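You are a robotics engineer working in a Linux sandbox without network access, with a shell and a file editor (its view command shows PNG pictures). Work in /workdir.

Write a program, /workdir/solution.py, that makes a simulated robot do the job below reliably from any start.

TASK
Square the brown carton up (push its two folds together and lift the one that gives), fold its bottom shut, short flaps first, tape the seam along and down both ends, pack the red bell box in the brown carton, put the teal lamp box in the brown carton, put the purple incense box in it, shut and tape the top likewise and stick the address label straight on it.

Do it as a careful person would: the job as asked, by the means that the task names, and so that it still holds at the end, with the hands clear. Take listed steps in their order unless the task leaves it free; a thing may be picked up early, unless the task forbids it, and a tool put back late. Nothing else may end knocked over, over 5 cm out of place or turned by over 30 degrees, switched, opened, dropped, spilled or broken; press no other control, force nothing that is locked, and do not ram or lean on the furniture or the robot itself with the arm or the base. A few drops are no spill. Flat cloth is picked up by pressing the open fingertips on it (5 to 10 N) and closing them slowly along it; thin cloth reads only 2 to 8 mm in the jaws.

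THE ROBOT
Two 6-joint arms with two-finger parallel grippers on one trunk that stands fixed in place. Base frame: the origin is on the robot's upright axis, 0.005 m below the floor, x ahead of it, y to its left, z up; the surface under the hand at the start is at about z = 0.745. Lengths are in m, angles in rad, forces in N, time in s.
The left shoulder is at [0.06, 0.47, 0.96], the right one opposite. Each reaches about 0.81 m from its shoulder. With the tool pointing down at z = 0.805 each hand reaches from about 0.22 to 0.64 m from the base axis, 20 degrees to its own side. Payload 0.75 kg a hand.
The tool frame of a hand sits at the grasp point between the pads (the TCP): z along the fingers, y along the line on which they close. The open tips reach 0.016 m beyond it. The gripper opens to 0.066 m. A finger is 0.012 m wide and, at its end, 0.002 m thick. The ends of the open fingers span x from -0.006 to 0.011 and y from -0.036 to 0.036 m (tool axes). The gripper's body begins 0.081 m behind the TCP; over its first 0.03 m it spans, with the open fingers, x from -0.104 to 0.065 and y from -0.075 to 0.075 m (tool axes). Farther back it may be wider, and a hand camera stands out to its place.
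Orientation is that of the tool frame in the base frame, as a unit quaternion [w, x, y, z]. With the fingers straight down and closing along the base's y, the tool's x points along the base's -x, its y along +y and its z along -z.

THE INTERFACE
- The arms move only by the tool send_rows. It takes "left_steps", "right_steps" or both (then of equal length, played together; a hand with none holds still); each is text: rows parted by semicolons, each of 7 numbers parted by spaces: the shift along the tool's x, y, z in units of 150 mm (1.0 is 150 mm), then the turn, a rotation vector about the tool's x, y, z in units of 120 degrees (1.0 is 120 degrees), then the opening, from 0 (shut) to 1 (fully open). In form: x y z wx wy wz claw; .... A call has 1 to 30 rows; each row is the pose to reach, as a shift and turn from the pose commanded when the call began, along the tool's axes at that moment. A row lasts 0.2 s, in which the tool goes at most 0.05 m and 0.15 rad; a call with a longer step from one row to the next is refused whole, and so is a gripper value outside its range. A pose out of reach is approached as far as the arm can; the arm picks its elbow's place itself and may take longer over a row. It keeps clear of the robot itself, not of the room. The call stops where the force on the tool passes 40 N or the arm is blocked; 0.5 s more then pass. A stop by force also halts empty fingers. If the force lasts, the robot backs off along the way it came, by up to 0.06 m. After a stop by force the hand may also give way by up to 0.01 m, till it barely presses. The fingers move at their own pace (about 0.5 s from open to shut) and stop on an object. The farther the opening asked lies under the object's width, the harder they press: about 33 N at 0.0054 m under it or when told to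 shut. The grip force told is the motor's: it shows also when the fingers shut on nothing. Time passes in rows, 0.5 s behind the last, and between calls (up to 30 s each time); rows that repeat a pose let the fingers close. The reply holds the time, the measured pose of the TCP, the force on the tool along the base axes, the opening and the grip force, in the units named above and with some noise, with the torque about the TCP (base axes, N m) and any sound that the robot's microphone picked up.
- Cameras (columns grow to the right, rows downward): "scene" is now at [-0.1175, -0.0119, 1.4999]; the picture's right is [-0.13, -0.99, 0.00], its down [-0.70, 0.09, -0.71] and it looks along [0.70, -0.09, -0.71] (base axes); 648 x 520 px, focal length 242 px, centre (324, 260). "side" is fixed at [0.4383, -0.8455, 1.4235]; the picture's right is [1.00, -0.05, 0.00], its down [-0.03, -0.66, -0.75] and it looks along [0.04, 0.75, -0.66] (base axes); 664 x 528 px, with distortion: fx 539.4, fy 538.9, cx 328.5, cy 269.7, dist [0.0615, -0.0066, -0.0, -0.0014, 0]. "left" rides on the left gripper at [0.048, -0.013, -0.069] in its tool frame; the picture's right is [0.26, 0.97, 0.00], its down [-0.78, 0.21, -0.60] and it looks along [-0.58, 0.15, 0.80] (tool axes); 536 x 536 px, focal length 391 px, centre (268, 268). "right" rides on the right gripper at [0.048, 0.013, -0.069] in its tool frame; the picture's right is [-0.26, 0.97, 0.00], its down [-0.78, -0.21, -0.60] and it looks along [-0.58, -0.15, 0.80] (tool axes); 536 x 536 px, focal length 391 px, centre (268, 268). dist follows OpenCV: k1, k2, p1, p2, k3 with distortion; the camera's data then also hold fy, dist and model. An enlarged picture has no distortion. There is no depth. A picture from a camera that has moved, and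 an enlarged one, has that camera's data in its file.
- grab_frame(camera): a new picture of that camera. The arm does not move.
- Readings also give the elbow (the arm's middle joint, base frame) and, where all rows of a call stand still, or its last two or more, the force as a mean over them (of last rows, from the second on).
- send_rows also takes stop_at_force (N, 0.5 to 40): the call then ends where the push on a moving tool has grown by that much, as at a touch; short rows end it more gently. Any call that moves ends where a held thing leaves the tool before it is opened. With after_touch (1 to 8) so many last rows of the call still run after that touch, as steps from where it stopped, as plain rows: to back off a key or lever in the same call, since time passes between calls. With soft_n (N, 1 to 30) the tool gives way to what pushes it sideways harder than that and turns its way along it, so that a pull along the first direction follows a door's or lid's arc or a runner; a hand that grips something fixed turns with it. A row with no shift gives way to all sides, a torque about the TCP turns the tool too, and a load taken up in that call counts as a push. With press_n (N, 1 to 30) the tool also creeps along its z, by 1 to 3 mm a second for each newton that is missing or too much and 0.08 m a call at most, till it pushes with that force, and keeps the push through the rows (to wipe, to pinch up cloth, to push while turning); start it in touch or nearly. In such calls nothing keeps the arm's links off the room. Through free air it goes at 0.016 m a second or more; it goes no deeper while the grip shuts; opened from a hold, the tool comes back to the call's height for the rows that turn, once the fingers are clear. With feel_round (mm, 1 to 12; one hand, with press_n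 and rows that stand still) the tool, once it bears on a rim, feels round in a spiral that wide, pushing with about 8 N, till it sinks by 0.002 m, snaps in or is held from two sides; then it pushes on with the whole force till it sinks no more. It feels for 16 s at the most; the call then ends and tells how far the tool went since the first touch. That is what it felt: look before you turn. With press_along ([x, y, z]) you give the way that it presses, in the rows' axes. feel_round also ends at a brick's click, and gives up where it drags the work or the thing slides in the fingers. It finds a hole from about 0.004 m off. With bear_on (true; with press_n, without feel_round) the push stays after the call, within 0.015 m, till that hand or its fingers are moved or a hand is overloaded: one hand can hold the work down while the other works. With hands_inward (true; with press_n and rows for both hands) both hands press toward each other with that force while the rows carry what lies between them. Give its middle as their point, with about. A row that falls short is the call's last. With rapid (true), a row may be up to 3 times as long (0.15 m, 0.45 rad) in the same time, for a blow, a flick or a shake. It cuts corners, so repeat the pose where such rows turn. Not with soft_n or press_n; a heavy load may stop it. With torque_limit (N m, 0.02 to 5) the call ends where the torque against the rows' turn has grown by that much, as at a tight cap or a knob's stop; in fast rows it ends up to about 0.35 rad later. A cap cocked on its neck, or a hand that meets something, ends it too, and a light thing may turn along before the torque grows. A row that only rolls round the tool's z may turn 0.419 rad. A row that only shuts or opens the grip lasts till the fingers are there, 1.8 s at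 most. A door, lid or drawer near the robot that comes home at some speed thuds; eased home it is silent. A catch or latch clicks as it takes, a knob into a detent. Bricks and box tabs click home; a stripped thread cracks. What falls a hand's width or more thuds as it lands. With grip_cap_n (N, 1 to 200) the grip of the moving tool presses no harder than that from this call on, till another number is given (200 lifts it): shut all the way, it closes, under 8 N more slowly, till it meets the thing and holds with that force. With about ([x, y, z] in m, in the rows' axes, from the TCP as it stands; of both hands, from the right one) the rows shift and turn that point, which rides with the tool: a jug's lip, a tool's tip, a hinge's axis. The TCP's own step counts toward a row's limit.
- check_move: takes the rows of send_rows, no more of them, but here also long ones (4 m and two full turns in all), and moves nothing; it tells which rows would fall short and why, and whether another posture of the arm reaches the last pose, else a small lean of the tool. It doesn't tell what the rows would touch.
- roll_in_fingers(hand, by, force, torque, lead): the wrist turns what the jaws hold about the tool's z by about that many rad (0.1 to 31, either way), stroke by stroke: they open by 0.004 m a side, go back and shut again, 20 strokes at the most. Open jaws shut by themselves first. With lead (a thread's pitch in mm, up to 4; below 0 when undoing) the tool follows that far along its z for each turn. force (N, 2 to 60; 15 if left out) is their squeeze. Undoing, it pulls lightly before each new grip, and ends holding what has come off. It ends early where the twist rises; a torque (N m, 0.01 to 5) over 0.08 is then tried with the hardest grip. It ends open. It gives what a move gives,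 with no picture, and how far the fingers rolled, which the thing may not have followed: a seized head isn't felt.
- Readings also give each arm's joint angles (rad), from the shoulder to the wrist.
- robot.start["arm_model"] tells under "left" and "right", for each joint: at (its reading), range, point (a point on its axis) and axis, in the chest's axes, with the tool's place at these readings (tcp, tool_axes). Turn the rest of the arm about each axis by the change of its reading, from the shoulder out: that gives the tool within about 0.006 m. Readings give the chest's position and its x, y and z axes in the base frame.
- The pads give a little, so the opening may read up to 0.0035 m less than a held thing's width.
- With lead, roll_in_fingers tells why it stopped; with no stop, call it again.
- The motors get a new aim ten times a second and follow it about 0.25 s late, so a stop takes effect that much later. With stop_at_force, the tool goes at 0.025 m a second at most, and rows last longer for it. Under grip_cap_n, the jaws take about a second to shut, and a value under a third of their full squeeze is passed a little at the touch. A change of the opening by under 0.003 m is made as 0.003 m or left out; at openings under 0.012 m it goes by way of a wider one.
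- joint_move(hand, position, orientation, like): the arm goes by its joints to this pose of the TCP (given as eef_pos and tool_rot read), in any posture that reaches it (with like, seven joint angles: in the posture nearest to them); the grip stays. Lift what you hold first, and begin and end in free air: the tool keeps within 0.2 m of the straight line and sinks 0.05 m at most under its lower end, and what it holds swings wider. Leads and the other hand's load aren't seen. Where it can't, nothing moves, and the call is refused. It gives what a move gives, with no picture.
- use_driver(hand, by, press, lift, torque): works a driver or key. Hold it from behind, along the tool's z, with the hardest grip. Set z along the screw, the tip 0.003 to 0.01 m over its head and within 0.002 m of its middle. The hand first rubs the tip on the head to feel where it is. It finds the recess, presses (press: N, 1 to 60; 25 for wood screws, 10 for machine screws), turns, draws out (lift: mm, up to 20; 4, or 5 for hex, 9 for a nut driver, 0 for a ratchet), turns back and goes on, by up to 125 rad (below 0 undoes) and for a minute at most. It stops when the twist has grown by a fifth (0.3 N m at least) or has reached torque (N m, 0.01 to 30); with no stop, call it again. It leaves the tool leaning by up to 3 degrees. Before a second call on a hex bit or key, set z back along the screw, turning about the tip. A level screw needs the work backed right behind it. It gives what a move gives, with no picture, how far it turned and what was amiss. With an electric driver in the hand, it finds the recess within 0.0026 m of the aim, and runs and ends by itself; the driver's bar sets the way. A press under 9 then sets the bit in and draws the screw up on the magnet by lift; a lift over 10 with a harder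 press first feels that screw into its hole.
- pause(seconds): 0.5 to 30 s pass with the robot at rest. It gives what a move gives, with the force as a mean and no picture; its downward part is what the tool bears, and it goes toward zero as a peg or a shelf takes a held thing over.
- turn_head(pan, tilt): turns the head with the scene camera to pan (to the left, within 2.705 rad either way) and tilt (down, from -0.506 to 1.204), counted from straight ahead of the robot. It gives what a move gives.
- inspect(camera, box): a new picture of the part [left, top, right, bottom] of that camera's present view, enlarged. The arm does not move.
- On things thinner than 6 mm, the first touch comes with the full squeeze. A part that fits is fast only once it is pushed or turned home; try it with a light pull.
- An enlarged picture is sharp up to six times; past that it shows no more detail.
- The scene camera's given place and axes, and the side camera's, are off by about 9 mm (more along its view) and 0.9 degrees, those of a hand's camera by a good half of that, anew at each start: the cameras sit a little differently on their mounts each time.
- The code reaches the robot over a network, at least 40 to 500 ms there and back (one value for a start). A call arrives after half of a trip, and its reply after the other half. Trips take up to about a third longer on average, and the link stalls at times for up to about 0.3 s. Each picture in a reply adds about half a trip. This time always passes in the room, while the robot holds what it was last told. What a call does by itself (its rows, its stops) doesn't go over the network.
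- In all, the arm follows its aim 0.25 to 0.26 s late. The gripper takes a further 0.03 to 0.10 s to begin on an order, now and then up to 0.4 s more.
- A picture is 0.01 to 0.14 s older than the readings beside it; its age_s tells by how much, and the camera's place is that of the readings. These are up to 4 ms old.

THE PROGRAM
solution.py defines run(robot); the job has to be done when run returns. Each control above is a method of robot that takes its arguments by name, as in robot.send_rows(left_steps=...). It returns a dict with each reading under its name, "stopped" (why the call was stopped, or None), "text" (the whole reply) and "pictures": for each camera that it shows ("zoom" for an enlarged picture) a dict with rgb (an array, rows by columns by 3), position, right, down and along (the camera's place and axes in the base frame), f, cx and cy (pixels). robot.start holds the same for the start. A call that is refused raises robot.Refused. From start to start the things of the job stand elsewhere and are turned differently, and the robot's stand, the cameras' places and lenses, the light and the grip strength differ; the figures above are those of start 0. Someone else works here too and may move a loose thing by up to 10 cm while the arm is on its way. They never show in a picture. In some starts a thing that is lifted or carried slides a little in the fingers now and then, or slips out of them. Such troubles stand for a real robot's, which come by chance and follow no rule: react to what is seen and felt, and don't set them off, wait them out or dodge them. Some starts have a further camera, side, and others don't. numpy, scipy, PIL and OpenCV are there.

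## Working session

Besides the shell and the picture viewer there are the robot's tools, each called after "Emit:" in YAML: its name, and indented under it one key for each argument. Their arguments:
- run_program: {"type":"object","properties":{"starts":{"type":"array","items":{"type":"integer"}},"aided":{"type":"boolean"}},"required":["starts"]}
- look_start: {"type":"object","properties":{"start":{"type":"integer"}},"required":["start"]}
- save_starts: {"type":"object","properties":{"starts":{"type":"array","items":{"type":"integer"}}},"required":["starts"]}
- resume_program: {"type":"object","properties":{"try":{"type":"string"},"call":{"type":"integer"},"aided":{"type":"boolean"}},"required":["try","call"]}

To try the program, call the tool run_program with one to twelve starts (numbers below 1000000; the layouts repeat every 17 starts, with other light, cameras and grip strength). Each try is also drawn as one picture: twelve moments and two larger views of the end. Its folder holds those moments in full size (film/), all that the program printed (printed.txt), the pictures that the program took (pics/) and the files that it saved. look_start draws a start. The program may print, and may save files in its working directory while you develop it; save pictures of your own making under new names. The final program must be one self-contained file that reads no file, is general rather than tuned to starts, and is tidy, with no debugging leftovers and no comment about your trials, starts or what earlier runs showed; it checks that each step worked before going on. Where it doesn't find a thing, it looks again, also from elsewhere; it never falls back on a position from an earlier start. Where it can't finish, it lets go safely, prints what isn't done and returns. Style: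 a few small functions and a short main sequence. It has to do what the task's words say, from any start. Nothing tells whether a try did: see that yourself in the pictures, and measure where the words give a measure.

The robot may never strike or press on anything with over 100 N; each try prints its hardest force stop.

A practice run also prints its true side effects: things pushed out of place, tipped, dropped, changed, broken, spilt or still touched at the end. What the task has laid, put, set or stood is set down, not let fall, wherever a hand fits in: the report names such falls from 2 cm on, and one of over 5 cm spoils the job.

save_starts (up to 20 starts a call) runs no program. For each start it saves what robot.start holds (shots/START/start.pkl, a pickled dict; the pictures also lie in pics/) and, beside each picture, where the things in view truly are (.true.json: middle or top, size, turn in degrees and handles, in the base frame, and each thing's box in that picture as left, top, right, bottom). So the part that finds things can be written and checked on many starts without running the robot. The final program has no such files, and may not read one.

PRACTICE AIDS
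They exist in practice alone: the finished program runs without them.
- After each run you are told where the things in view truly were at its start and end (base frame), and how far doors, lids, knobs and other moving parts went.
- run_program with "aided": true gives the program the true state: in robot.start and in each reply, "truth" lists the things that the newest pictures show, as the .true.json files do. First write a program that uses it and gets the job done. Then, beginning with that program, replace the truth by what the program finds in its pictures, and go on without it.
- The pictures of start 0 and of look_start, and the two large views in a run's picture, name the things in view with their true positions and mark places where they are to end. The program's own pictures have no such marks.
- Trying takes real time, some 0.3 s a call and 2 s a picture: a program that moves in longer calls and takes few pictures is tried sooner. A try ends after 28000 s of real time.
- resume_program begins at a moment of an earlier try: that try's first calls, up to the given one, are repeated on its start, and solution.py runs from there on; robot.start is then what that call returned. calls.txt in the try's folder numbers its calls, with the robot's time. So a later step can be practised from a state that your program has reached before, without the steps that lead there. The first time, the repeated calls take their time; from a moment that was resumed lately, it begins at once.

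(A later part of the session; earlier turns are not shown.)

```bash
cd /workdir; sed -n 1,330p dev/stages.py
```

```text
from sight import *

# ---------------------------------------------------------------- the table

def find_item(body, item, guess, reach=0.11, yaw=45):
    """An item's place and height."""
    heights = [(height,) for height in dict.fromkeys(item.size[::-1]) if height < 0.1]
    return body.find(item.name, partial(item_shape, item), guess, reach, yaw, heights, item.hue)


def find_gun(body, guess):
    return body.find("tape gun", gun_shape, guess, 0.11, 30)


def find_lying(body, guess, angles):
    body.mat, body.angle = body.find("lying carton", partial(lying_shape, lower=body.lower), guess, 0.1, 12,
                                     [(angle,) for angle in angles])
    body.work = lying_shape(body.mat, body.angle, body.lower)
    return body.mat, body.angle


def find_standing(body, guess, upper, angles=(90,)):
    body.top, body.angle = body.find("standing carton", partial(carton_shape, upper=upper, lower=body.lower), guess, 0.03, 9,
                                     [(angle,) for angle in angles])
    body.work = carton_shape(body.top, body.angle, upper, body.lower)
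    return body.top


def approach(body, find, found, hover):
    """Bring the hands over a thing, and again if it has been moved meanwhile."""
    for _ in range(4):
        hover(*found)
        before, found = found[0], find(found[0])
        if norm(found[0].p - before.p) < 0.008 and norm(found[0].u - before.u) < 0.1:
            return found
    raise Failed("a thing does not stay where it is")


def survey(body):
    """Find the things on the table, and calibrate the arms and cameras on the flat carton."""
    body.blocks["table"] = BASE.block((0.2, -1, 0), (1.2, 1, 0.86))
    for arm in body.arms:
        body.park(arm)
    lamp, _ = find_item(body, ITEMS[1], Place(np.array([0.5, 0.05, 0.745 + BOARD]), rot(Z, -90)), 0.25)
    board, = body.find("order board", board_shape, lamp.shifted(-0.05, -0.044, -BOARD), 0.05, 12)
    mat, = body.find("flat carton", flat_shape, board.shifted(0.275, -0.035), 0.11, 30)
    body.blocks["beyond"] = board.block((0.1, 0.36, 0), (0.7, 0.6, 0.35))
    body.mat, body.angle, body.lower = calibrate(body, mat), 2, OPEN
    find_order(body, Place(np.r_[board.p[:2], body.mat.p[2]], board.R))
    body.gun, = find_gun(body, body.board.shifted(body.mat.within(board).p[0] + 0.43, -0.11, BOARD + 0.028, 90))
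    body.blocks.update(table=body.board.block((-0.5, -0.2, -0.5), (1, 0.6, -0.011)), gun=gun_block(body.gun))
    body.work = flat_shape(body.mat)


def find_order(body, guess):
    """Find the order board with the label feeder and the items on it."""
    body.blocks = {name: block for name, block in body.blocks.items() if name not in ("feeder", *ITEMS)}
    body.board, = body.find("order board", board_shape, guess, 0.05, 6)
    body.blocks.update(board=board_shape(body.board)[0], feeder=body.board.block((-0.06, -0.155, 0), (0.06, -0.011, 0.087)))
    for item in ITEMS:
        body.blocks[item], = item_shape(item, *find_item(body, item, body.board.shifted(0, 0.08, BOARD)))


def gun_block(gun):
    return gun.block((-0.06, -0.045, -0.04), (0.247, 0.085, 0.029))


def has_room(body, top):
    """Whether the carton would stand on the table between the two boards."""
    corners = np.array([top.at(u, v) for u in (-END, END) for v in (-SIDE, SIDE)])
    u, v, _ = ((corners - body.board.p) @ body.board.R).T
    return 0.108 < u.min() and u.max() < body.gun.within(body.board).p[0] - 0.112 and v.min() > -0.22 and corners[:, 0].min() > 0.2


def spots(body, height):
    """Places for the standing carton's opening, slantwise before the robot, where both hands reach round it best."""
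    for u, v, heading in sorted(itertools.product((0.27, 0.295, 0.32), (-0.09, -0.065, -0.04, -0.01), (-68, -64, -72, -60, -76)),
                                key=lambda spot: spot[0] + abs(spot[1] + 0.06) + abs(spot[2] + 67) / 200):
        spot = Place(body.board.at(u, v, height), rot(Z, heading))
        if has_room(body, spot):
            yield spot


# ---------------------------------------------------------------- squaring and turning the carton

def slide_flat(body, shift):
    """The right hand slides the flat carton lengthwise, by the fold that trails."""
    mat, side = body.mat, np.sign(shift)
    fold = mat.at(WIDE - side * (LONG + WIDE + 0.008), 0, 0.003)
    ways = [tips(fold + (u - gap * side) * mat.u + height * Z, aimed(-mat.u, 82 - 8 * side), 1, SLOW)
            for u, gap, height in [(0, 0.006, 0.05), (0, 0.006, 0), (shift, 0, 0), (shift, 0.012, 0.05)]]
    body.enter(body.right, ways)
    body.go(body.right, *ways)
    find_lying(body, mat.shifted(shift, 0), [body.angle])


def at_folds(mat, stance, angle, force=0.0, gap=0.0):
    """The left hand stands on the table, a corner of its rear fingertip level with the low fold's crease. The right leads the other."""
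    (_, travel, least_lean, last_tilt), fresh = stance, np.interp(angle, (12, 36), (1, 0))
    lean, tilt = max(least_lean, np.interp(angle, (5, 25, 45), (16, 38, 54))), last_tilt + fresh * (15 - last_tilt)
    back = max(0.004, 0.041 + (CARD - 0.0515 * np.cos(np.radians(angle))) / np.sin(np.radians(angle)))
    crease = mat.at(np.interp(angle, (8, 45), (0, travel)) + max(0, back - 0.04) - LONG, -0.02, CARD)
    corner = crease + 2 * LONG * mat.u + rot(mat.v, -angle) @ (2 * WIDE * mat.u - CARD * Z)
    below = rot(mat.v, -max(angle, 100)) @ mat.u * np.interp(angle, (20, 80), (0.004, 0.02))
    stop = rot(mat.v, -lean) @ rot(mat.u, tilt) @ frame(-Z, -mat.u) @ rot(Z, 12 * fresh)
    brace = 0.4 * max(0, force - 12) * mat.u - min(0.3 * force, 2) * Z
    return (tips(crease - (back + gap / 3) * mat.u - 0.0015 * Z, stop, 1, 0.004, brace, finger=1),
            tips(corner - below + (0.006 + gap) * mat.u, aimed(-mat.u, 90), 0.7, 0.004, -force * mat.u))


def push_open(body, stance, force):
    """Push the folds together and lead the one that gives up and over, since the card springs half way back."""
    def hover(mat, angle):
        for arm, *ways in zip(body.arms, *[at_folds(mat, stance, later, 0, 0.01) for later in np.linspace(angle, 55, 5)]):
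            body.enter(arm, [ways[0].moved(0.04 * Z), *ways])

    def lead(*angles):
        forces = np.interp(angles, (2, 4, 8, 13, 20, 45), (4, 0.7 * force, force, force, 8, 3))
        body.together(at_folds(mat, stance, max(later, angle), push) for later, push in zip(angles, forces))

    if stance[0]:
        slide_flat(body, stance[0])
    mat, angle = approach(body, lambda guess: find_lying(body, guess, [body.angle]), (body.mat, body.angle), hover)
    body.together([at_folds(mat, stance, angle, 0, 0.01)])
    lead(2, 4, 8, 13, 20, 28, 36, 45)
    if body.robot and norm(body.left.pose.at(0, JAWS / 2, 0.016) - body.right.pose.at(0, 0, 0.016)) > 0.408:
        body.together([at_folds(mat, stance, angle, 2) for angle in (28, 13, 2)] + [at_folds(mat, stance, 2, 0, 0.01)])
    else:
        lead(*range(52, 130, 7))
        body.wait(12)
        body.go(body.right, *[body.right.goal.moved(u * mat.u + 0.04 * Z, SLOW) for u in (0.08, 0.16)])
    body.together([[arm.goal.moved(0.08 * Z - 0.004 * arm.side * mat.u, STEADY) for arm in body.arms]])
    body.park(body.left)
    find_lying(body, mat.shifted(0.07, 0), (80, 2, 15, 25, 40, 55, 65, 72, 88))


def square(body):
    for force in (16, 21, 21, 26):
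        if body.angle < 55:
            stances = itertools.product((0, 0.015, -0.02, 0.028, -0.04, 0.04), (0.1, 0.08, 0.06), (16, 23), (0, 15, -15))
            body.best(partial(push_open, force=force), stances)
    body.check(body.angle > 55, "the carton does not open")


def stand_up(body, plan):
    """Pinch the lying carton's upper wall over its flap, and stand the carton on its far end."""
    (goal, offset, sidle), arm, lying = plan, body.right, mouth(body.mat, body.angle)

    def on_wall(top, grip, sidle=min(sidle, 0)):
        return tips(top.at(offset, WIDE * np.sin(np.radians(body.angle)) + CARD / 2, -0.009),
                    rot(top.v, -sidle) @ frame(-top.R[:, 2], -top.v), grip, SLOW)

    ahead, stood = on_wall(lying, 1, sidle), on_wall(goal, 0)
    lifted, over = on_wall(lying, 0).moved(0.04 * Z, SLOW), stood.moved(0.03 * Z, STEADY)
    middle = Way(*[part[0] for part in between(lifted, over, 2)[:2]], 0).moved(0.07 * Z, STEADY)
    ways = [ahead.moved(0.012 * Z - 0.12 * ahead.R[:, 2]), ahead.moved(-0.03 * ahead.R[:, 2], STEADY), on_wall(lying, 1), lifted,
            middle, over, stood, Way(stood.p - 0.115 * stood.R[:, 2] - 0.015 * goal.v, rot(goal.u, 15) @ stood.R, 1, STEADY)]
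    body.enter(arm, ways)
    body.go(arm, *ways)
    body.work = carton_shape(goal, body.angle, OPEN, body.lower)
    body.park(arm)
    find_standing(body, goal, OPEN, body.angle + np.array([0, -6, 6, 12]))


def stand_at(body, goal):
    find_lying(body, body.mat, body.angle + np.array([0, -6, 6]))
    body.best(stand_up, itertools.product([goal], (0, 0.05, -0.05), (15, 30, -15, 45, -30)))


def shear(body, spot, peak=150):
    """Pull the long flaps past each other and back, so that the standing carton rests square at a spot."""
    def on_flaps(top, angle, grip, height=0.0):
        far = WIDE * rot(Z, angle) @ X + [-0.07, CARD / 2, 0]
        return [tips(top.at(*arm.side * far[:2], FLAP - 0.016 + height), aimed(arm.side * top.u, 46 - 4 * arm.side), grip, SLOW) for arm in body.arms]

    def skewed(angles):
        return [on_flaps(spot.shifted(-WIDE * np.cos(np.radians(angle)), 0), angle, 0) for angle in angles]

    there = [on_flaps(body.top, body.angle, 0.5, 0.045), on_flaps(body.top, body.angle, 0.5), *skewed(np.linspace(90, peak, 7))]
    for arm, ways in zip(body.arms, zip(*there)):
        body.enter(arm, list(ways))
    body.together(there)
    body.wait(10)
    body.together([*skewed(np.linspace(peak, 90, 7)), on_flaps(spot, 90, 0.4, 0.05)])
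    find_standing(body, spot, OPEN, (90, 84, 96))


def set_square(body):
    """Stand the opened carton bottom up where both hands can work on it, with square corners."""
    def work_at(double, spot):
        stand_at(double, spot.shifted(0.02, 0.005))
        shear(double, spot)
        seal(double)

    spot = body.choose(work_at, spots(body, 2 * HALF + FLAP))
    body.insist(body.right, stand_at, spot.shifted(0.02, 0.005))
    for attempt in range(3):
        shear(body, spot, np.clip(135 + 1.5 * (90 - body.angle) + 10 * attempt, 0, 155) if body.angle < 88 else 88)
        if abs(body.angle - 89.5) < 2.5:
            return
    raise Failed("the carton does not stay square")


def tip_over(body, mat):
    """Clamp the carton between its ends and lay it on its far side, so that its open end faces the robot."""
    top = body.top

    def clamp(pivot, angle, gap, force):
        return (tips(pivot.at(-END - 0.002 - gap, 0), aimed(pivot.u, 10), 0, SLOW, force * pivot.u),
                tips(pivot.at(END + 0.002 + gap, 0), rot(pivot.u, -angle) @ aimed(-pivot.u, 10), 1, SLOW, -force * pivot.u))

    first, last = top.shifted(0, -0.05, -HALF), mat.shifted(0, 0, SIDE + 0.051)
    change = last.within(first)
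    ways = [clamp(first.shifted(0, 0, 0.08), 0, 0.03, 0), clamp(first, 0, 0.015, 0), clamp(first, 0, 0, 0), clamp(first, 0, 0, 12)]
    for share in np.linspace(0, 1, 7):
        pivot = first.nudged(share * np.r_[change.p, rotvec(change.R)]).shifted(0, 0, 0.015 + 0.057 * np.sin(np.pi * share))
        ways.append(clamp(pivot, 90 * share, 0, 12))
    ways += [clamp(last, 90, 0, 12), clamp(last, 90, 0.02, 0), clamp(last.shifted(0, 0, 0.1), 90, 0.03, 0)]
    for arm, own in zip(body.arms, zip(*ways)):
        body.enter(arm, list(own))
    body.together(ways)
    body.mat, body.angle, body.lower, body.work = mat, 90, SHUT, lying_shape(mat, 90, SHUT)
    body.park(body.left)


def turn_upright(body):
    """Turn the carton over and stand it to the right of the spot where it will be shut."""
    def work_at(double, spot):
        double.top, double.lower, double.spot = spot.shifted(ASIDE, 0), SHUT, spot
        double.park(double.right)
        for step in (pack, seal, stick_label):
            step(double)

    def turn_by(body, mat):
        tip_over(body, mat)
        body.insist(body.right, stand_at, body.spot.shifted(ASIDE, 0))

    find_order(body, body.board)
    body.spot = body.choose(work_at, (spot for spot in spots(body, 2 * HALF + CARD / 2) if has_room(body, spot.shifted(ASIDE, 0))))
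    body.best(turn_by, [body.board.shifted(u, v, 0, yaw) for v, u, yaw in itertools.product((0, -0.04, 0.04), (0.32, 0.28), (10, 0, 20))])


# ---------------------------------------------------------------- flaps

def fold_short(body, top):
    """Push both short flaps down against each other. The left hand stays on its flap."""
    ways = {}
    for arm in body.arms:
        inward = arm.side * top.u
        ways[arm] = [tips(top.at(-arm.side * END, 0, -0.004) + rot(arm.side * top.v, angle) @ (radius * Z - gap * inward),
                          aimed(inward, pitch), 1, SLOW)
                     for angle, radius, gap, pitch in [(0, 0.075, 0.03, 40), (0, 0.068, 0.004, 40), (20, 0.068, 0.004, 45),
                                                       (45, 0.066, 0.004, 50), (70, 0.062, 0.004, 55), (98, 0.052, 0.004, 60)]]
        body.enter(arm, ways[arm])
    body.move(ways)
    body.wait(5)
    aside = tips(top.at(-0.077, -0.04, -0.008), aimed(top.u, 47), 0, SLOW, -4 * Z)
    body.go(body.left, body.left.goal.moved(0.045 * Z - 0.02 * top.u, SLOW), aside.moved(0.045 * Z - 0.018 * top.u, STEADY), aside)
    body.go(body.right, body.right.goal.moved(0.05 * Z + 0.02 * top.u, STEADY))


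def overbend(body, top):
    """Squeeze the right short flap against its wall, so that it springs back no farther than level."""
    arm, astride = body.right, tips(top.at(0.1125, 0.035, -0.039), rot(top.u, 20) @ frame(-Z, -top.u), 0.8, SLOW)
    body.go(arm, astride.moved(0.1 * Z), astride)
    body.open(arm, 0.36)
    body.wait(10)
    body.go(arm, astride.moved(0.09 * Z, SLOW), astride.moved(0.13 * Z + 0.08 * top.u))


def fold_long(body, top, arm, pitch, angle):
    """Pinch the near (left hand) or far (right hand) long flap by its end and fold it.

    The left hand first pushes its wall along, which swings the left short flap's corner out of the way."""
    def on_flap(angle, grip, out=0.095):
        fold = rot(-arm.side * top.u, angle)
        return tips(top.at(along - arm.side * out, -arm.side * SIDE) + fold @ (0.062 * Z), fold @ aimed(arm.side * top.u, pitch), grip, SLOW)

    along = 0.0
    ways = [on_flap(0, 0.5, 0.15), on_flap(0, 0.5), on_flap(0, 0)]
    body.enter(arm, ways + [on_flap(angle, 0)])
    body.go(arm, *ways)
    body.check(arm.width > 0.0012, "a long flap is not in the hand")
    for along in arm.side * np.array([0, 0.005, 0.01]) + (arm is body.left) * 0.003 * max(1, 92 - body.angle):
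        body.go(arm, *[on_flap(part, 0) for part in np.linspace(0, angle, 5)])
        if not body.robot or arm.width < 0.008 and arm.lag < 0.018:
            return on_flap
        body.go(arm, on_flap(angle / 2, 0))
    raise Failed("a long flap jams")


def holding(top):
    """The open left hand comes down on the near long flap, and then with one finger on each."""
    return [tips(top.at(-0.065, v, height), aimed(top.u, 24), 1, SLOW, -force * Z)
            for v, height, force in [(-0.018, 0.09, 0), (-0.016, 0.045, 0), (0, 0.022, 0), (0, 0.006, 10)]]


def fold_flaps(body):
    """Fold the short flaps, then the long ones. In the end the open left hand presses both long flaps shut."""
    left, right, low = body.left, body.right, body.lower == SHUT
    fold_short(body, body.top)
    overbend(body, body.top)
    top = find_standing(body, body.top, (0, None, 0, None))
    on_far = body.best(lambda body, pitch: fold_long(body, top, body.right, pitch, 80), (38, 30, 46, 54))
    body.work = carton_shape(top, 90, (0, 90, 80, 90), body.lower)
    body.go(left, left.goal.moved(0.04 * Z - 0.06 * top.u, STEADY))
    angle = 70 if low else 78
    on_near = fold_long(body, top, left, 23 if low else 18, angle)
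    body.wait(8)
    body.go(left, on_near(0.8 * angle, 0), on_near(0.58 * angle, 0), on_near(0.58 * angle, 0.5, 0.15))
    body.work = carton_shape(top, 90, (45, 90, 80, 90), body.lower)
    ways = holding(top)
    body.enter(left, ways)
    body.go(left, *ways[:3])
    body.go(right, on_far(73, 0), on_far(73, 0.25, 0.16))
    body.go(left, ways[3])
    body.check(left.lag < 0.015, "the flaps do not lie flat")
    find_standing(body, top, FOLDED)


# ---------------------------------------------------------------- tape

WALL, TWISTS = END + ROLLER_RADIUS, (0, 6, -6, 12, -12)
GUN_BALLS = np.array([[-0.045, 0, 0, 0.02], [0.02, 0, 0, 0.02], [0.17, -0.015, 0, 0.034], [0.21, -0.02, 0, 0.034]]
                     + [[*ROLL + 0.022 * rot(Z, angle) @ X, 0.032] for angle in range(0, 360, 60)])


def carry(arm, gun):
    """Note how the gun sits in the tool's axes."""
    arm.gun, arm.weight = gun, 4.0
```

```bash
cd /workdir; sed -n 331,600p dev/stages.py; cat dev/rec.py; cat dev/stub.py; cat show.sh
```

```text
    arm.load = np.column_stack([gun.p + GUN_BALLS[:, :3] @ gun.R.T, GUN_BALLS[:, 3]])


def held_gun(droop):
    R = rot(Y, -droop) @ np.diag([1.0, -1, -1])
    return Place(np.array([0.003, 0, 0.013]) - R @ [0.038, 0, -0.013], R)


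def slid(arm):
    """How far the gun has slid forward in the jaws."""
    return 0.038 - (np.array([0.003, 0, 0.013]) - arm.gun.p) @ arm.gun.u


def on_handle(gun, twist, grip):
    return tips(gun.at(0.038, 0, -0.018), rot(Z, twist) @ aimed(-gun.u, 90), grip, SLOW)


def lift_gun(body, twist):
    arm = body.right

    def hover(gun):
        grasp = on_handle(gun, twist, 0.8)
        body.enter(arm, [grasp.moved(0.06 * Z), grasp])

    gun, = approach(body, partial(find_gun, body), [body.gun], hover)
    body.blocks.pop("gun", None)
    body.go(arm, on_handle(gun, twist, 0.8), on_handle(gun, twist, 0))
    carry(arm, held_gun(0))
    body.go(arm, arm.goal.moved(0.06 * Z, SLOW), arm.goal.moved(0.2 * Z, STEADY))
    carry(arm, held_gun(25))


def show_gun(body, pitch=-22):
    body.enter(body.right, [tips(np.r_[body.top.at(0.25, 0)[:2], 1.15], aimed(body.top.v, pitch), 0)])


def take_gun(body):
    """Take the gun by its handle and let it swing in a light grip till it hangs nose down."""
    arm = body.right
    body.insist(arm, Body.best, lift_gun, TWISTS)
    show_gun(body, -33)
    for squeeze in (26, 20, 15, 12, 9.5, 200):
        body.send({arm: [arm.aim] * 4}, grip_cap_n=squeeze)
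    carry(arm, held_gun(-19))


def find_held_gun(body):
    arm = body.right
    show_gun(body)
    body.check(arm.width > 0.012, "the tape gun is not in the hand")
    side, = body.find("tape gun in the hand", lambda side: gun_shape(side.turned(X, -90)), (arm.pose @ arm.gun).turned(X, 90), 0.02, 20)
    carry(arm, side.turned(X, -90).within(arm.pose))


def rolling(body, u, height, swing, pace=0.0025, push=(0, 0), tilt=0):
    """The roller in the seam's plane, with the gun's nose swung toward the carton's right end."""
    top, gun = body.top, body.right.gun
    R = rot(top.u, -tilt) @ rot(top.v, -swing) @ frame(-top.v, top.u) @ gun.R.T
    return Way(top.at(u, 0, height + CARD / 2) - R @ gun.at(*ROLLER), R, 0, pace, push[0] * top.u + push[1] * Z)


def roll(body, *rows):
    """Lead the roller, and count how often tape is heard to come off the roll."""
    before = body.heard.count("rip")
    body.go(body.right, *[rolling(body, *row) for row in rows])
    return body.heard.count("rip") - before if body.robot else np.inf


def tape_right_half(body):
    swing = -66 if body.lower == SHUT else -72
    roll(body, (0.22, 0.04, -20, FAST), (WALL + 0.02, -0.04, swing, STEADY), (WALL + 0.002, -0.04, swing, SLOW))
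    begun = any(roll(body, (WALL, -0.04, swing, SLOW, (-force, 0))) for force in (7, 11, 15))
    roll(body, (WALL, 0.012, -73, 0.0025, (-10 * begun, 0)), (WALL + 0.005, 0.034, -60, SLOW), (0.11, 0.024, -8, STEADY))
    return begun and roll(body, *[(u, ROLLER_RADIUS, -8, 0.0025, (0, -9)) for u in (0.11, 0)]) >= 4


def tape_left_end(body, stance):
    """The left hand presses on the far flap while the roller swings into the left end, twisting the gun in the jaws, and goes down."""
    (tilt, u, yaw, pitch), top = stance, body.top
    press = tips(top.at(u, 0.066, 0.004), aimed(rot(Z, -yaw) @ top.u, pitch) @ rot(Z, -30), 0, SLOW, -17 * Z)
    above = press.moved(0.03 * Z + 0.01 * (top.v - top.u))
    body.enter(body.left, [above, press])
    body.go(body.left, press)
    rips = roll(body, (0.003 - WALL, -0.003, 66, 0.003, (0, 0), tilt))
    for bite in np.arange(0.008, 0.021, 0.003):
        rips += roll(body, (bite - WALL, -0.005, 66 + 600 * bite, 0.002, (0, 0), tilt))
        if rips:
            break
    rips += roll(body, (bite + 0.002 - WALL, -0.034, 78, 0.002, (0, 0), tilt), (-0.008 - WALL, -0.036, 70, 0.003, (0, 0), tilt))
    body.go(body.left, above)
    body.park(body.left)
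    return rips >= 2


def tape_left_half(body):
    body.go(body.left, body.left.goal.moved(0.04 * Z - 0.03 * body.top.u))
    body.park(body.left)
    rips = roll(body, (-0.106, ROLLER_RADIUS, -8, 0.0025, (0, -9)), (-END, 0.024, 0, SLOW), (-WALL, 0.026, 35, STEADY),
                (-WALL - 0.008, 0.008, 56, STEADY))
    ended = body.best(tape_left_end, itertools.product((0, 6, 12), (-0.07, -0.085), (35, 43, 27), (38, 30)))
    whole = rips >= 4 and ended and "snap" not in body.heard
    roll(body, (-WALL - 0.04, 0.02, 30, STEADY), (-WALL - 0.04, 0.09, 0, STEADY))
    return whole


def lay_tape(body):
    """Lay one unbroken strip up the right end, along the seam and down the left end, while the left hand holds the flaps."""
    for _ in range(5):
        find_held_gun(body)
        if abs(slid(body.right)) > 0.012:
            for step in (return_gun, take_gun, find_held_gun):
                step(body)
        ways = holding(find_standing(body, body.top, FOLDED))
        if not body.left.push.any():
            body.enter(body.left, ways)
        body.go(body.left, ways[-1])
        body.heard = []
        if tape_right_half(body) and tape_left_half(body):
            return
        body.go(body.right, body.right.goal.moved(0.06 * Z, STEADY))
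    raise Failed("the tape does not take")


def lower_gun(body, twist):
    arm, grasp = body.right, on_handle(body.gun.shifted(-slid(body.right) - 0.005, 0), twist, 0)
    carry(arm, held_gun(25))
    body.enter(arm, [grasp.moved(0.2 * Z), grasp])
    arm.load = np.zeros((0, 4))
    body.go(arm, grasp.moved(0.08 * Z, STEADY), grasp.moved(0.003 * Z, SLOW))
    arm.weight = 0.0
    body.go(arm, grasp._replace(grip=0.8).moved(0.1 * Z, STEADY))


def return_gun(body):
    body.best(lower_gun, TWISTS)
    gun, = find_gun(body, body.gun)
    body.blocks["gun"] = gun_block(gun)
    find_standing(body, body.top, FOLDED)


def seal(body):
    for step in (fold_flaps, take_gun, lay_tape, return_gun):
        step(body)


# ---------------------------------------------------------------- packing

ASIDE = 0.13


def pick(body, arm, item, guess, grasps, further):
    """Take an item by the best of some grasps (quarter turn, twist, pitch) and go on through further waypoints."""
    def plan(found, grasp):
        (place, height), (quarter, twist, pitch) = found, grasp
        length, width, _ = 2 * item_shape(item, *found)[0][2]
        bite = Place(np.array([(0.025 - length / 2) * bool(twist), 0, 0.85 * height - 0.011]), np.eye(3))
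        held = place.turned(Z, quarter * (length == width)) @ bite
        way = tips(held.p, rot(Z, twist) @ aimed(arm.side * held.u, pitch), 1, SLOW)
        return [way.moved(0.05 * Z), way, *further(way._replace(grip=0), bite, pitch, height)]

    def follow(body, ways):
        body.enter(getattr(body, arm.name), ways)
        body.go(getattr(body, arm.name), *ways)

    def hover(*found):
        chosen[:] = body.choose(lambda double, grasp: follow(double, plan(found, grasp)), grasps)
        body.enter(arm, plan(found, chosen))

    find, chosen = partial(find_item, body, item), []
    ways = plan(approach(body, find, find(guess), hover), chosen)
    body.go(arm, *ways[:2])
    body.open(arm, 0, 12)
    body.check(arm.width > 0.025, f"the {item.name} is not in the hand")
    body.go(arm, *ways[2:])


def pass_on(body, item, guess):
    """The left hand brings an item from the board to where the right hand reaches it."""
    def further(grasp, bite, pitch, _):
        down = tips((relay @ bite).p, aimed(relay.u, pitch), 0, SLOW)
        return [grasp.moved(0.09 * Z, STEADY), down.moved(0.1 * Z, STEADY), down, down._replace(grip=1).moved(0.06 * Z, STEADY)]

    relay = relay_place(body)
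    pick(body, body.left, item, guess, list(itertools.product((0, 90), (0, 15, 28, 38), (60, 50, 42, 35))), further)
    body.park(body.left)


def put_in(body, item):
    """The right hand sets an item down in the carton, leaning so that the item comes to stand near a long wall."""
    top = body.top

    def further(grasp, bite, pitch, height):
        R = rot(top.u, item.lean) @ aimed(-top.u, pitch)
        down = tips(top.at(item.slot, 0.104 * R[:, 2] @ top.v + 0.004 * np.sign(item.lean), bite.p[2] + 0.017 - 2 * HALF), R, 0, SLOW)
        free = down._replace(grip=min(1, (2 * item_shape(item, top, height)[0][2][1] + 0.009) / JAWS))
        return [grasp.moved(0.21 * Z, STEADY), down.moved(0.2 * Z, STEADY), down.moved(0.04 * Z, STEADY), down,
                free.moved(0.05 * Z, SLOW), free.moved(0.17 * Z, STEADY)]

    pick(body, body.right, item, relay_place(body), [(0, 0, 66), (0, 0, 70), (0, 0, 62)], further)
    body.park(body.right)


def relay_place(body):
    return body.top.shifted(-0.235, 0, body.board.p[2] - body.top.p[2])


def push_home(body):
    """Push the carton by its right end to the spot where both hands can work on it."""
    ways = [tips(top.at(END + gap, 0, -0.014), aimed(-top.u, 38), 1, SLOW)
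            for top, gap in [(body.top, 0.02), (body.top, 0.005), (body.spot, 0.001), (body.spot, 0.04)]]
    body.enter(body.right, ways)
    body.go(body.right, *ways)
    find_standing(body, body.spot, OPEN)


def pack(body):
    for item in ITEMS:
        middle, axes, half = body.blocks.pop(item)
        body.insist(body.left, pass_on, item, Place(middle - half[2] * Z, axes))
        body.insist(body.right, put_in, item)
        find_standing(body, body.top, OPEN)
    push_home(body)


# ---------------------------------------------------------------- label

def stick_label(body):
    """Peel the label off by its free end, lay it along the near flap and dab it down from its far end on."""
    left, right, top = body.left, body.right, body.top
    feeder = body.blocks.pop("feeder")
    label, = body.find("address label", label_shape, body.board.shifted(0, -0.096, 0.087), 0.05, 15)
    grasp = tips(label.at(0, -0.044), aimed(label.v, 50) @ rot(Z, 90), 0.3, SLOW)
    flap, held = top.shifted(0, -SIDE / 2, 0.002), grasp._replace(grip=0)
    ways = [grasp.moved(-0.06 * grasp.R[:, 2]), grasp]
    ways += [held.moved(up * Z + ahead * label.v, 0.004) for up, ahead in [(0.02, 0), (0.05, 0.01), (0.08, 0.025), (0.15, 0.05)]]
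    ways += [tips(flap.at(u, 0, height), aimed(top.u, 40) @ rot(Z, 90), 0, SLOW)
             for u, height in [(-0.015, 0.13), (-0.015, 0.08), (-0.037, 0.045), (-0.05, 0.022)]]
    body.work = [*body.work, feeder]
    body.enter(left, ways)
    body.go(left, *ways)

    def dabs(*places):
        pressed = [tips(flap.at(u, 0), aimed(-top.u, 60), 0.5, SLOW, -8 * Z) for u in places]
        return [way for dab in pressed for way in (dab.moved(0.015 * Z, STEADY), dab, dab.moved(0.015 * Z, STEADY))]

    ways = dabs(0.048, 0.032, 0.016, 0, -0.016, -0.032, -0.048)
    body.enter(right, [ways[0].moved(0.04 * Z), *ways])
    body.go(right, *ways[:8])
    body.open(left, 0.15)
    body.go(left, left.goal.moved(-0.03 * top.u, 0.004), left.goal.moved(0.06 * (Z - top.u)))
    body.park(left)
    body.go(right, *ways[8:], ways[-1].moved(0.05 * Z))
    body.park(right)
"""Record / replay robot replies, stage-wise resume (practice only)."""
import pickle,os,time,copy,traceback,glob,sys
import numpy as np
from stages import *
import sight,stages,core
np.set_printoptions(precision=4, suppress=True, linewidth=200)
def log(*a):
    with open('log.txt','a') as f: print(*a,file=f)
class Rec:
    def __init__(s,robot,n=0):
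        s.robot,s.start,s.Refused,s.n,s.truth=robot,robot.start,robot.Refused,n,{}; s.f=open('replies.pkl','wb'); s.keep('start',{},s.start)
    def keep(s,name,k,r):
        if s.f: pickle.dump((name,k,r),s.f); s.f.flush()
        s.time=r.get('time_s',getattr(s,'time',0))
        for t in r.get('truth') or []: s.truth[t['name']]=dict(t,n=s.n)
    time=0
    def __getattr__(s,name):
        if name.startswith('_'): raise AttributeError(name)
        def f(**k):
            try: r=getattr(s.robot,name)(**k)
            except s.Refused as e: log(f'[{s.n}] REFUSED',name,e); raise
            s.n+=1; s.keep(name,k,r)
            extra=[l for l in r['text'].split('\n') if not l.startswith(('left_','right_','chest','head pan','time_s','left joints allow','right joints allow','taken','stops so far','stopped in')) and 'of its own' not in l]
            if extra and all('heard: rip' in x and 'snap' not in x for x in extra) and not r['stopped']: extra=[]
            if extra or r['stopped']: log(f'[{s.n}] {where()}:',r['stopped'] or '',*extra)
            if 'left_eef_pos' in r:
                with open('trace.txt','a') as g: print(s.n,round(s.time),where(),*[f"| {a[0]} F{np.round(r[a+'_wrist_force']).astype(int)} w{r[a+'_width']*1000:.0f}" for a in ('left','right')],s.parts(),file=g)
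            return r
        return f
    def parts(s):
        c=s.truth.get('brown carton')
        return (f"{c['centre']} y{c['yaw']} t{c['tilt']} " if c and c['n']==s.n else '')+' '.join(''.join(w[0] for w in k.split()[2:])+f"={t['now']:.0f}" for k,t in sorted(s.truth.items()) if 'now' in t and t['n']==s.n and abs(t['now'])>1.5 and k[13:] not in('back wall','right wall'))
def where():
    return '/'.join(f'{x.name}:{x.lineno}' for x in [x for x in traceback.extract_stack() if 'stages' in x.filename and x.name[0]!='<'][-1:])
class Tape:
    Refused=KeyError
    def __init__(s,run):
        s.all=[]; f=open(f'/workdir/runs/{run}/replies.pkl','rb')
        try:
            while 1: s.all.append(pickle.load(f))
        except EOFError: pass
        s.start=s.all[0][2]; s.i=0
    def __getattr__(s,name):
        if name.startswith('_'): raise AttributeError(name)
        def f(**k):
            pic=lambda n:n in('inspect','grab_frame')
            if pic(name):
                s.i+=1
                while not pic(s.all[s.i][0]): s.i+=1
                return s.all[s.i][2]
            while s.i+1<len(s.all) and not pic(s.all[s.i+1][0]): s.i+=1
            return next(r for n,_,r in s.all[s.i::-1] if not pic(n))
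        return f
def az(P): return np.degrees(np.arctan2(P.R[1,0],P.R[0,0]))
def draw(view,blocks,hiders,name,edges=None):
    im=np.ascontiguousarray(view.rgb[...,::-1]); o,sp,n=outline(view,blocks,hiders)
    for p in view.pixels(on_blocks(blocks,o,sp)): cv2.circle(im,tuple((p*16).astype(int).tolist()),10,(255,0,0),-1,cv2.LINE_AA,4)
    os.makedirs(os.path.dirname(name),exist_ok=True); cv2.imwrite(name,im)
def instrument(R):
    rf,fd,ch=sight.refine,Worker.find,Body.choose; last={}
    def refine(view,shape,*a):
        out=rf(view,shape,*a); last['s']=last.get('s',[])+[round(float(out[1]),2)]
        if len(a[3])<6: draw(view,shape(*out[0]),a[2],f'p/{R.n:03d}.png')
        return out
    def find(b,name,shape,guess,*a,**k):
        if not b.robot: return fd(b,name,shape,guess,*a,**k)
        last['s']=[]
        try: out=fd(b,name,shape,guess,*a,**k)
        except Failed: log(f'[{R.n}] NOT FOUND',name,last['s']); raise
        P=out[0]; d=P.within(guess); t=R.truth.get({'tape gun':'red tape gun','tape gun in the hand':'red tape gun'}.get(name,'brown carton' if 'carton' in name else name)); err=''
        if t and t['n']>=R.n-2:
            G=getattr(b,'gauge',BASE); c=G.at(*np.ravel(t.get('handles') or t['centre'])); e=P.p-c
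            if 'standing' in name:
                far=WIDE*rot(Z,out[1])@X+[0,CARD/2,0]; e=min((P.at(*s*far[:2],-HALF)-c for s in(1,-1)),key=norm)
            err=f"err{(e*1000).round().astype(int)[:3 if 'hand' in name or 'standing' in name else 2]} {(az(P)-az(G)-t['yaw']+45)%90-45:.0f}"
        log(f'[{R.n}] {name}',last['s'],f'moved{(d.p*1000).round().astype(int)[:2]} {az(d):.0f}',*[round(float(x),3 if x<1 else 1) for x in out[1:]],err,R.parts().split(' t')[-1] if 'carton' in name else '')
        return out
    def choose(b,step,options):
        t=time.process_time(); o=ch(b,step,options)
        if b.robot:
            P=o if isinstance(o,Place) else None
            log('   chose',getattr(step,'func',step).__name__,(P.within(b.board).p[:2].round(2),round(az(P.within(b.board))),'az',round(az(P))) if P else [x for x in o if not isinstance(x,Place)] if isinstance(o,tuple) else o,'room',round(1000*b.rehearse(step,o)),f'cpu {time.process_time()-t:.0f}')
        return o
    def calibrate(b,mat):
        M=sight.calibrate(b,mat); c=R.truth.get('brown carton')
        if c:
            w=R.truth.get('brown carton right wall'); d=np.subtract(w['centre'],c['centre']) if w else rot(Z,c['yaw'])@X
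            b.gauge=M@BASE.within(Place(np.r_[c['centre'][:2],M.p[2]],rot(Z,np.degrees(np.arctan2(d[1],d[0]))))); log('   gauge',((M.p-c['centre']+.00175*Z)*1000).round(1),round(az(b.gauge),2),(1000*b.left.stand).round(),(1000*b.right.stand).round())
        return M
    rl=stages.roll
    def roll(b,*rows):
        n=rl(b,*rows)
        if b.robot and (n or len(rows[-1])>4): log(f'[{R.n}] rips',n,gun_truth(b,R))
        return n
    stages.roll=roll
    sight.refine,Worker.find,Body.choose,stages.calibrate=refine,find,choose,calibrate
STEPS=['survey','square','set_square','fold_flaps','take_gun','lay_tape','return_gun','turn_upright','pack','fold_flaps','take_gun','lay_tape','return_gun','stick_label']
def state_file(robot):
    t=robot.start.get('time_s',1e9); s=os.getcwd().split('_')[-1]
    if t<1: return None
    return min(sorted(glob.glob(f'/workdir/runs/*_{s}/state_*_t*.pkl'))[::-1],key=lambda f:abs(float(f[:-4].split('_t')[-1])-t))
def drive(robot,last=99):
    resume=state_file(robot)
    if resume: log('resume',resume[14:],robot.start.get('time_s'))
    if resume:
        k,n,state=pickle.load(open(resume,'rb')); R=Rec(robot,n); instrument(R)
        b=Worker.__new__(Worker); b.angle=2; b.__dict__.update(state); b.robot=R
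    else: k=0; R=Rec(robot); instrument(R); b=Worker(R)
    for i in range(k,min(last+1,len(STEPS))):
        pickle.dump((i,R.n,{a:v for a,v in b.__dict__.items() if a!='robot'}),open(f'state_{i}_{R.n}_t{R.time:.1f}.pkl','wb'))
        log(f'== {i} {STEPS[i]} call {R.n} t={R.time:.0f}')
        try: getattr(stages,STEPS[i])(b)
        except Exception as e:
            log('FAILED',repr(e),' < '.join(f'{x.name}:{x.lineno}' for x in traceback.extract_tb(e.__traceback__)[::-1] if 'rec.py' not in x.filename),R.parts()); break
        b.wait(0.5)
    else: pickle.dump((i+1,R.n,{a:v for a,v in b.__dict__.items() if a!='robot'}),open(f'state_{i+1}_{R.n}_t{R.time:.1f}.pkl','wb')); log(f'== end call {R.n} t={R.time:.0f}')
    return b
def restore(robot):
    k,n,state=pickle.load(open(state_file(robot),'rb')); R=Rec(robot,n); instrument(R)
    b=Worker.__new__(Worker); b.__dict__.update(state); b.robot=R; return b,R
def gun_truth(b,R):
    """true roller place/swing in the carton's axes, and what the arm believes"""
    t=R.truth['red tape gun']; G,top=b.gauge,b.top; h=(G.at(*t['handles'][0])-top.p)@top.R; d=(G.at(*t['centre'])-top.p)@top.R-h; a=np.arctan2(d[0],-d[2])-np.arctan2(17,93.5)
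    q=h+.234*np.array([np.sin(a),0,-np.cos(a)])-.033*np.array([np.cos(a),0,np.sin(a)]); q[1]+=2.5*(d[1]-.0005)
    P=(b.right.pose@b.right.gun); g=P.shifted(*ROLLER).within(top); f=lambda x:','.join(str(round(1000*y)) for y in x)
    return f"fk {f(g.p)} {np.degrees(np.arctan2(g.u[0],-g.u[2])):.0f} true {f(q)} {np.degrees(a):.0f} dh {f(h-P.within(top).p)} F{f(b.right.force/1000)}"
import sys; sys.path.insert(0,'/workdir/dev')
from rec import *
def run(robot): drive(robot)
#!/bin/bash
# show.sh N : logs of the last N runs
cd /workdir; for d in $(ls -d runs/* | tail -${1:-1}); do echo "#### $d"; cat $d/log.txt | grep -v "${2:-^$}" | cut -c1-300 | sed 's/  */ /g'; done
```

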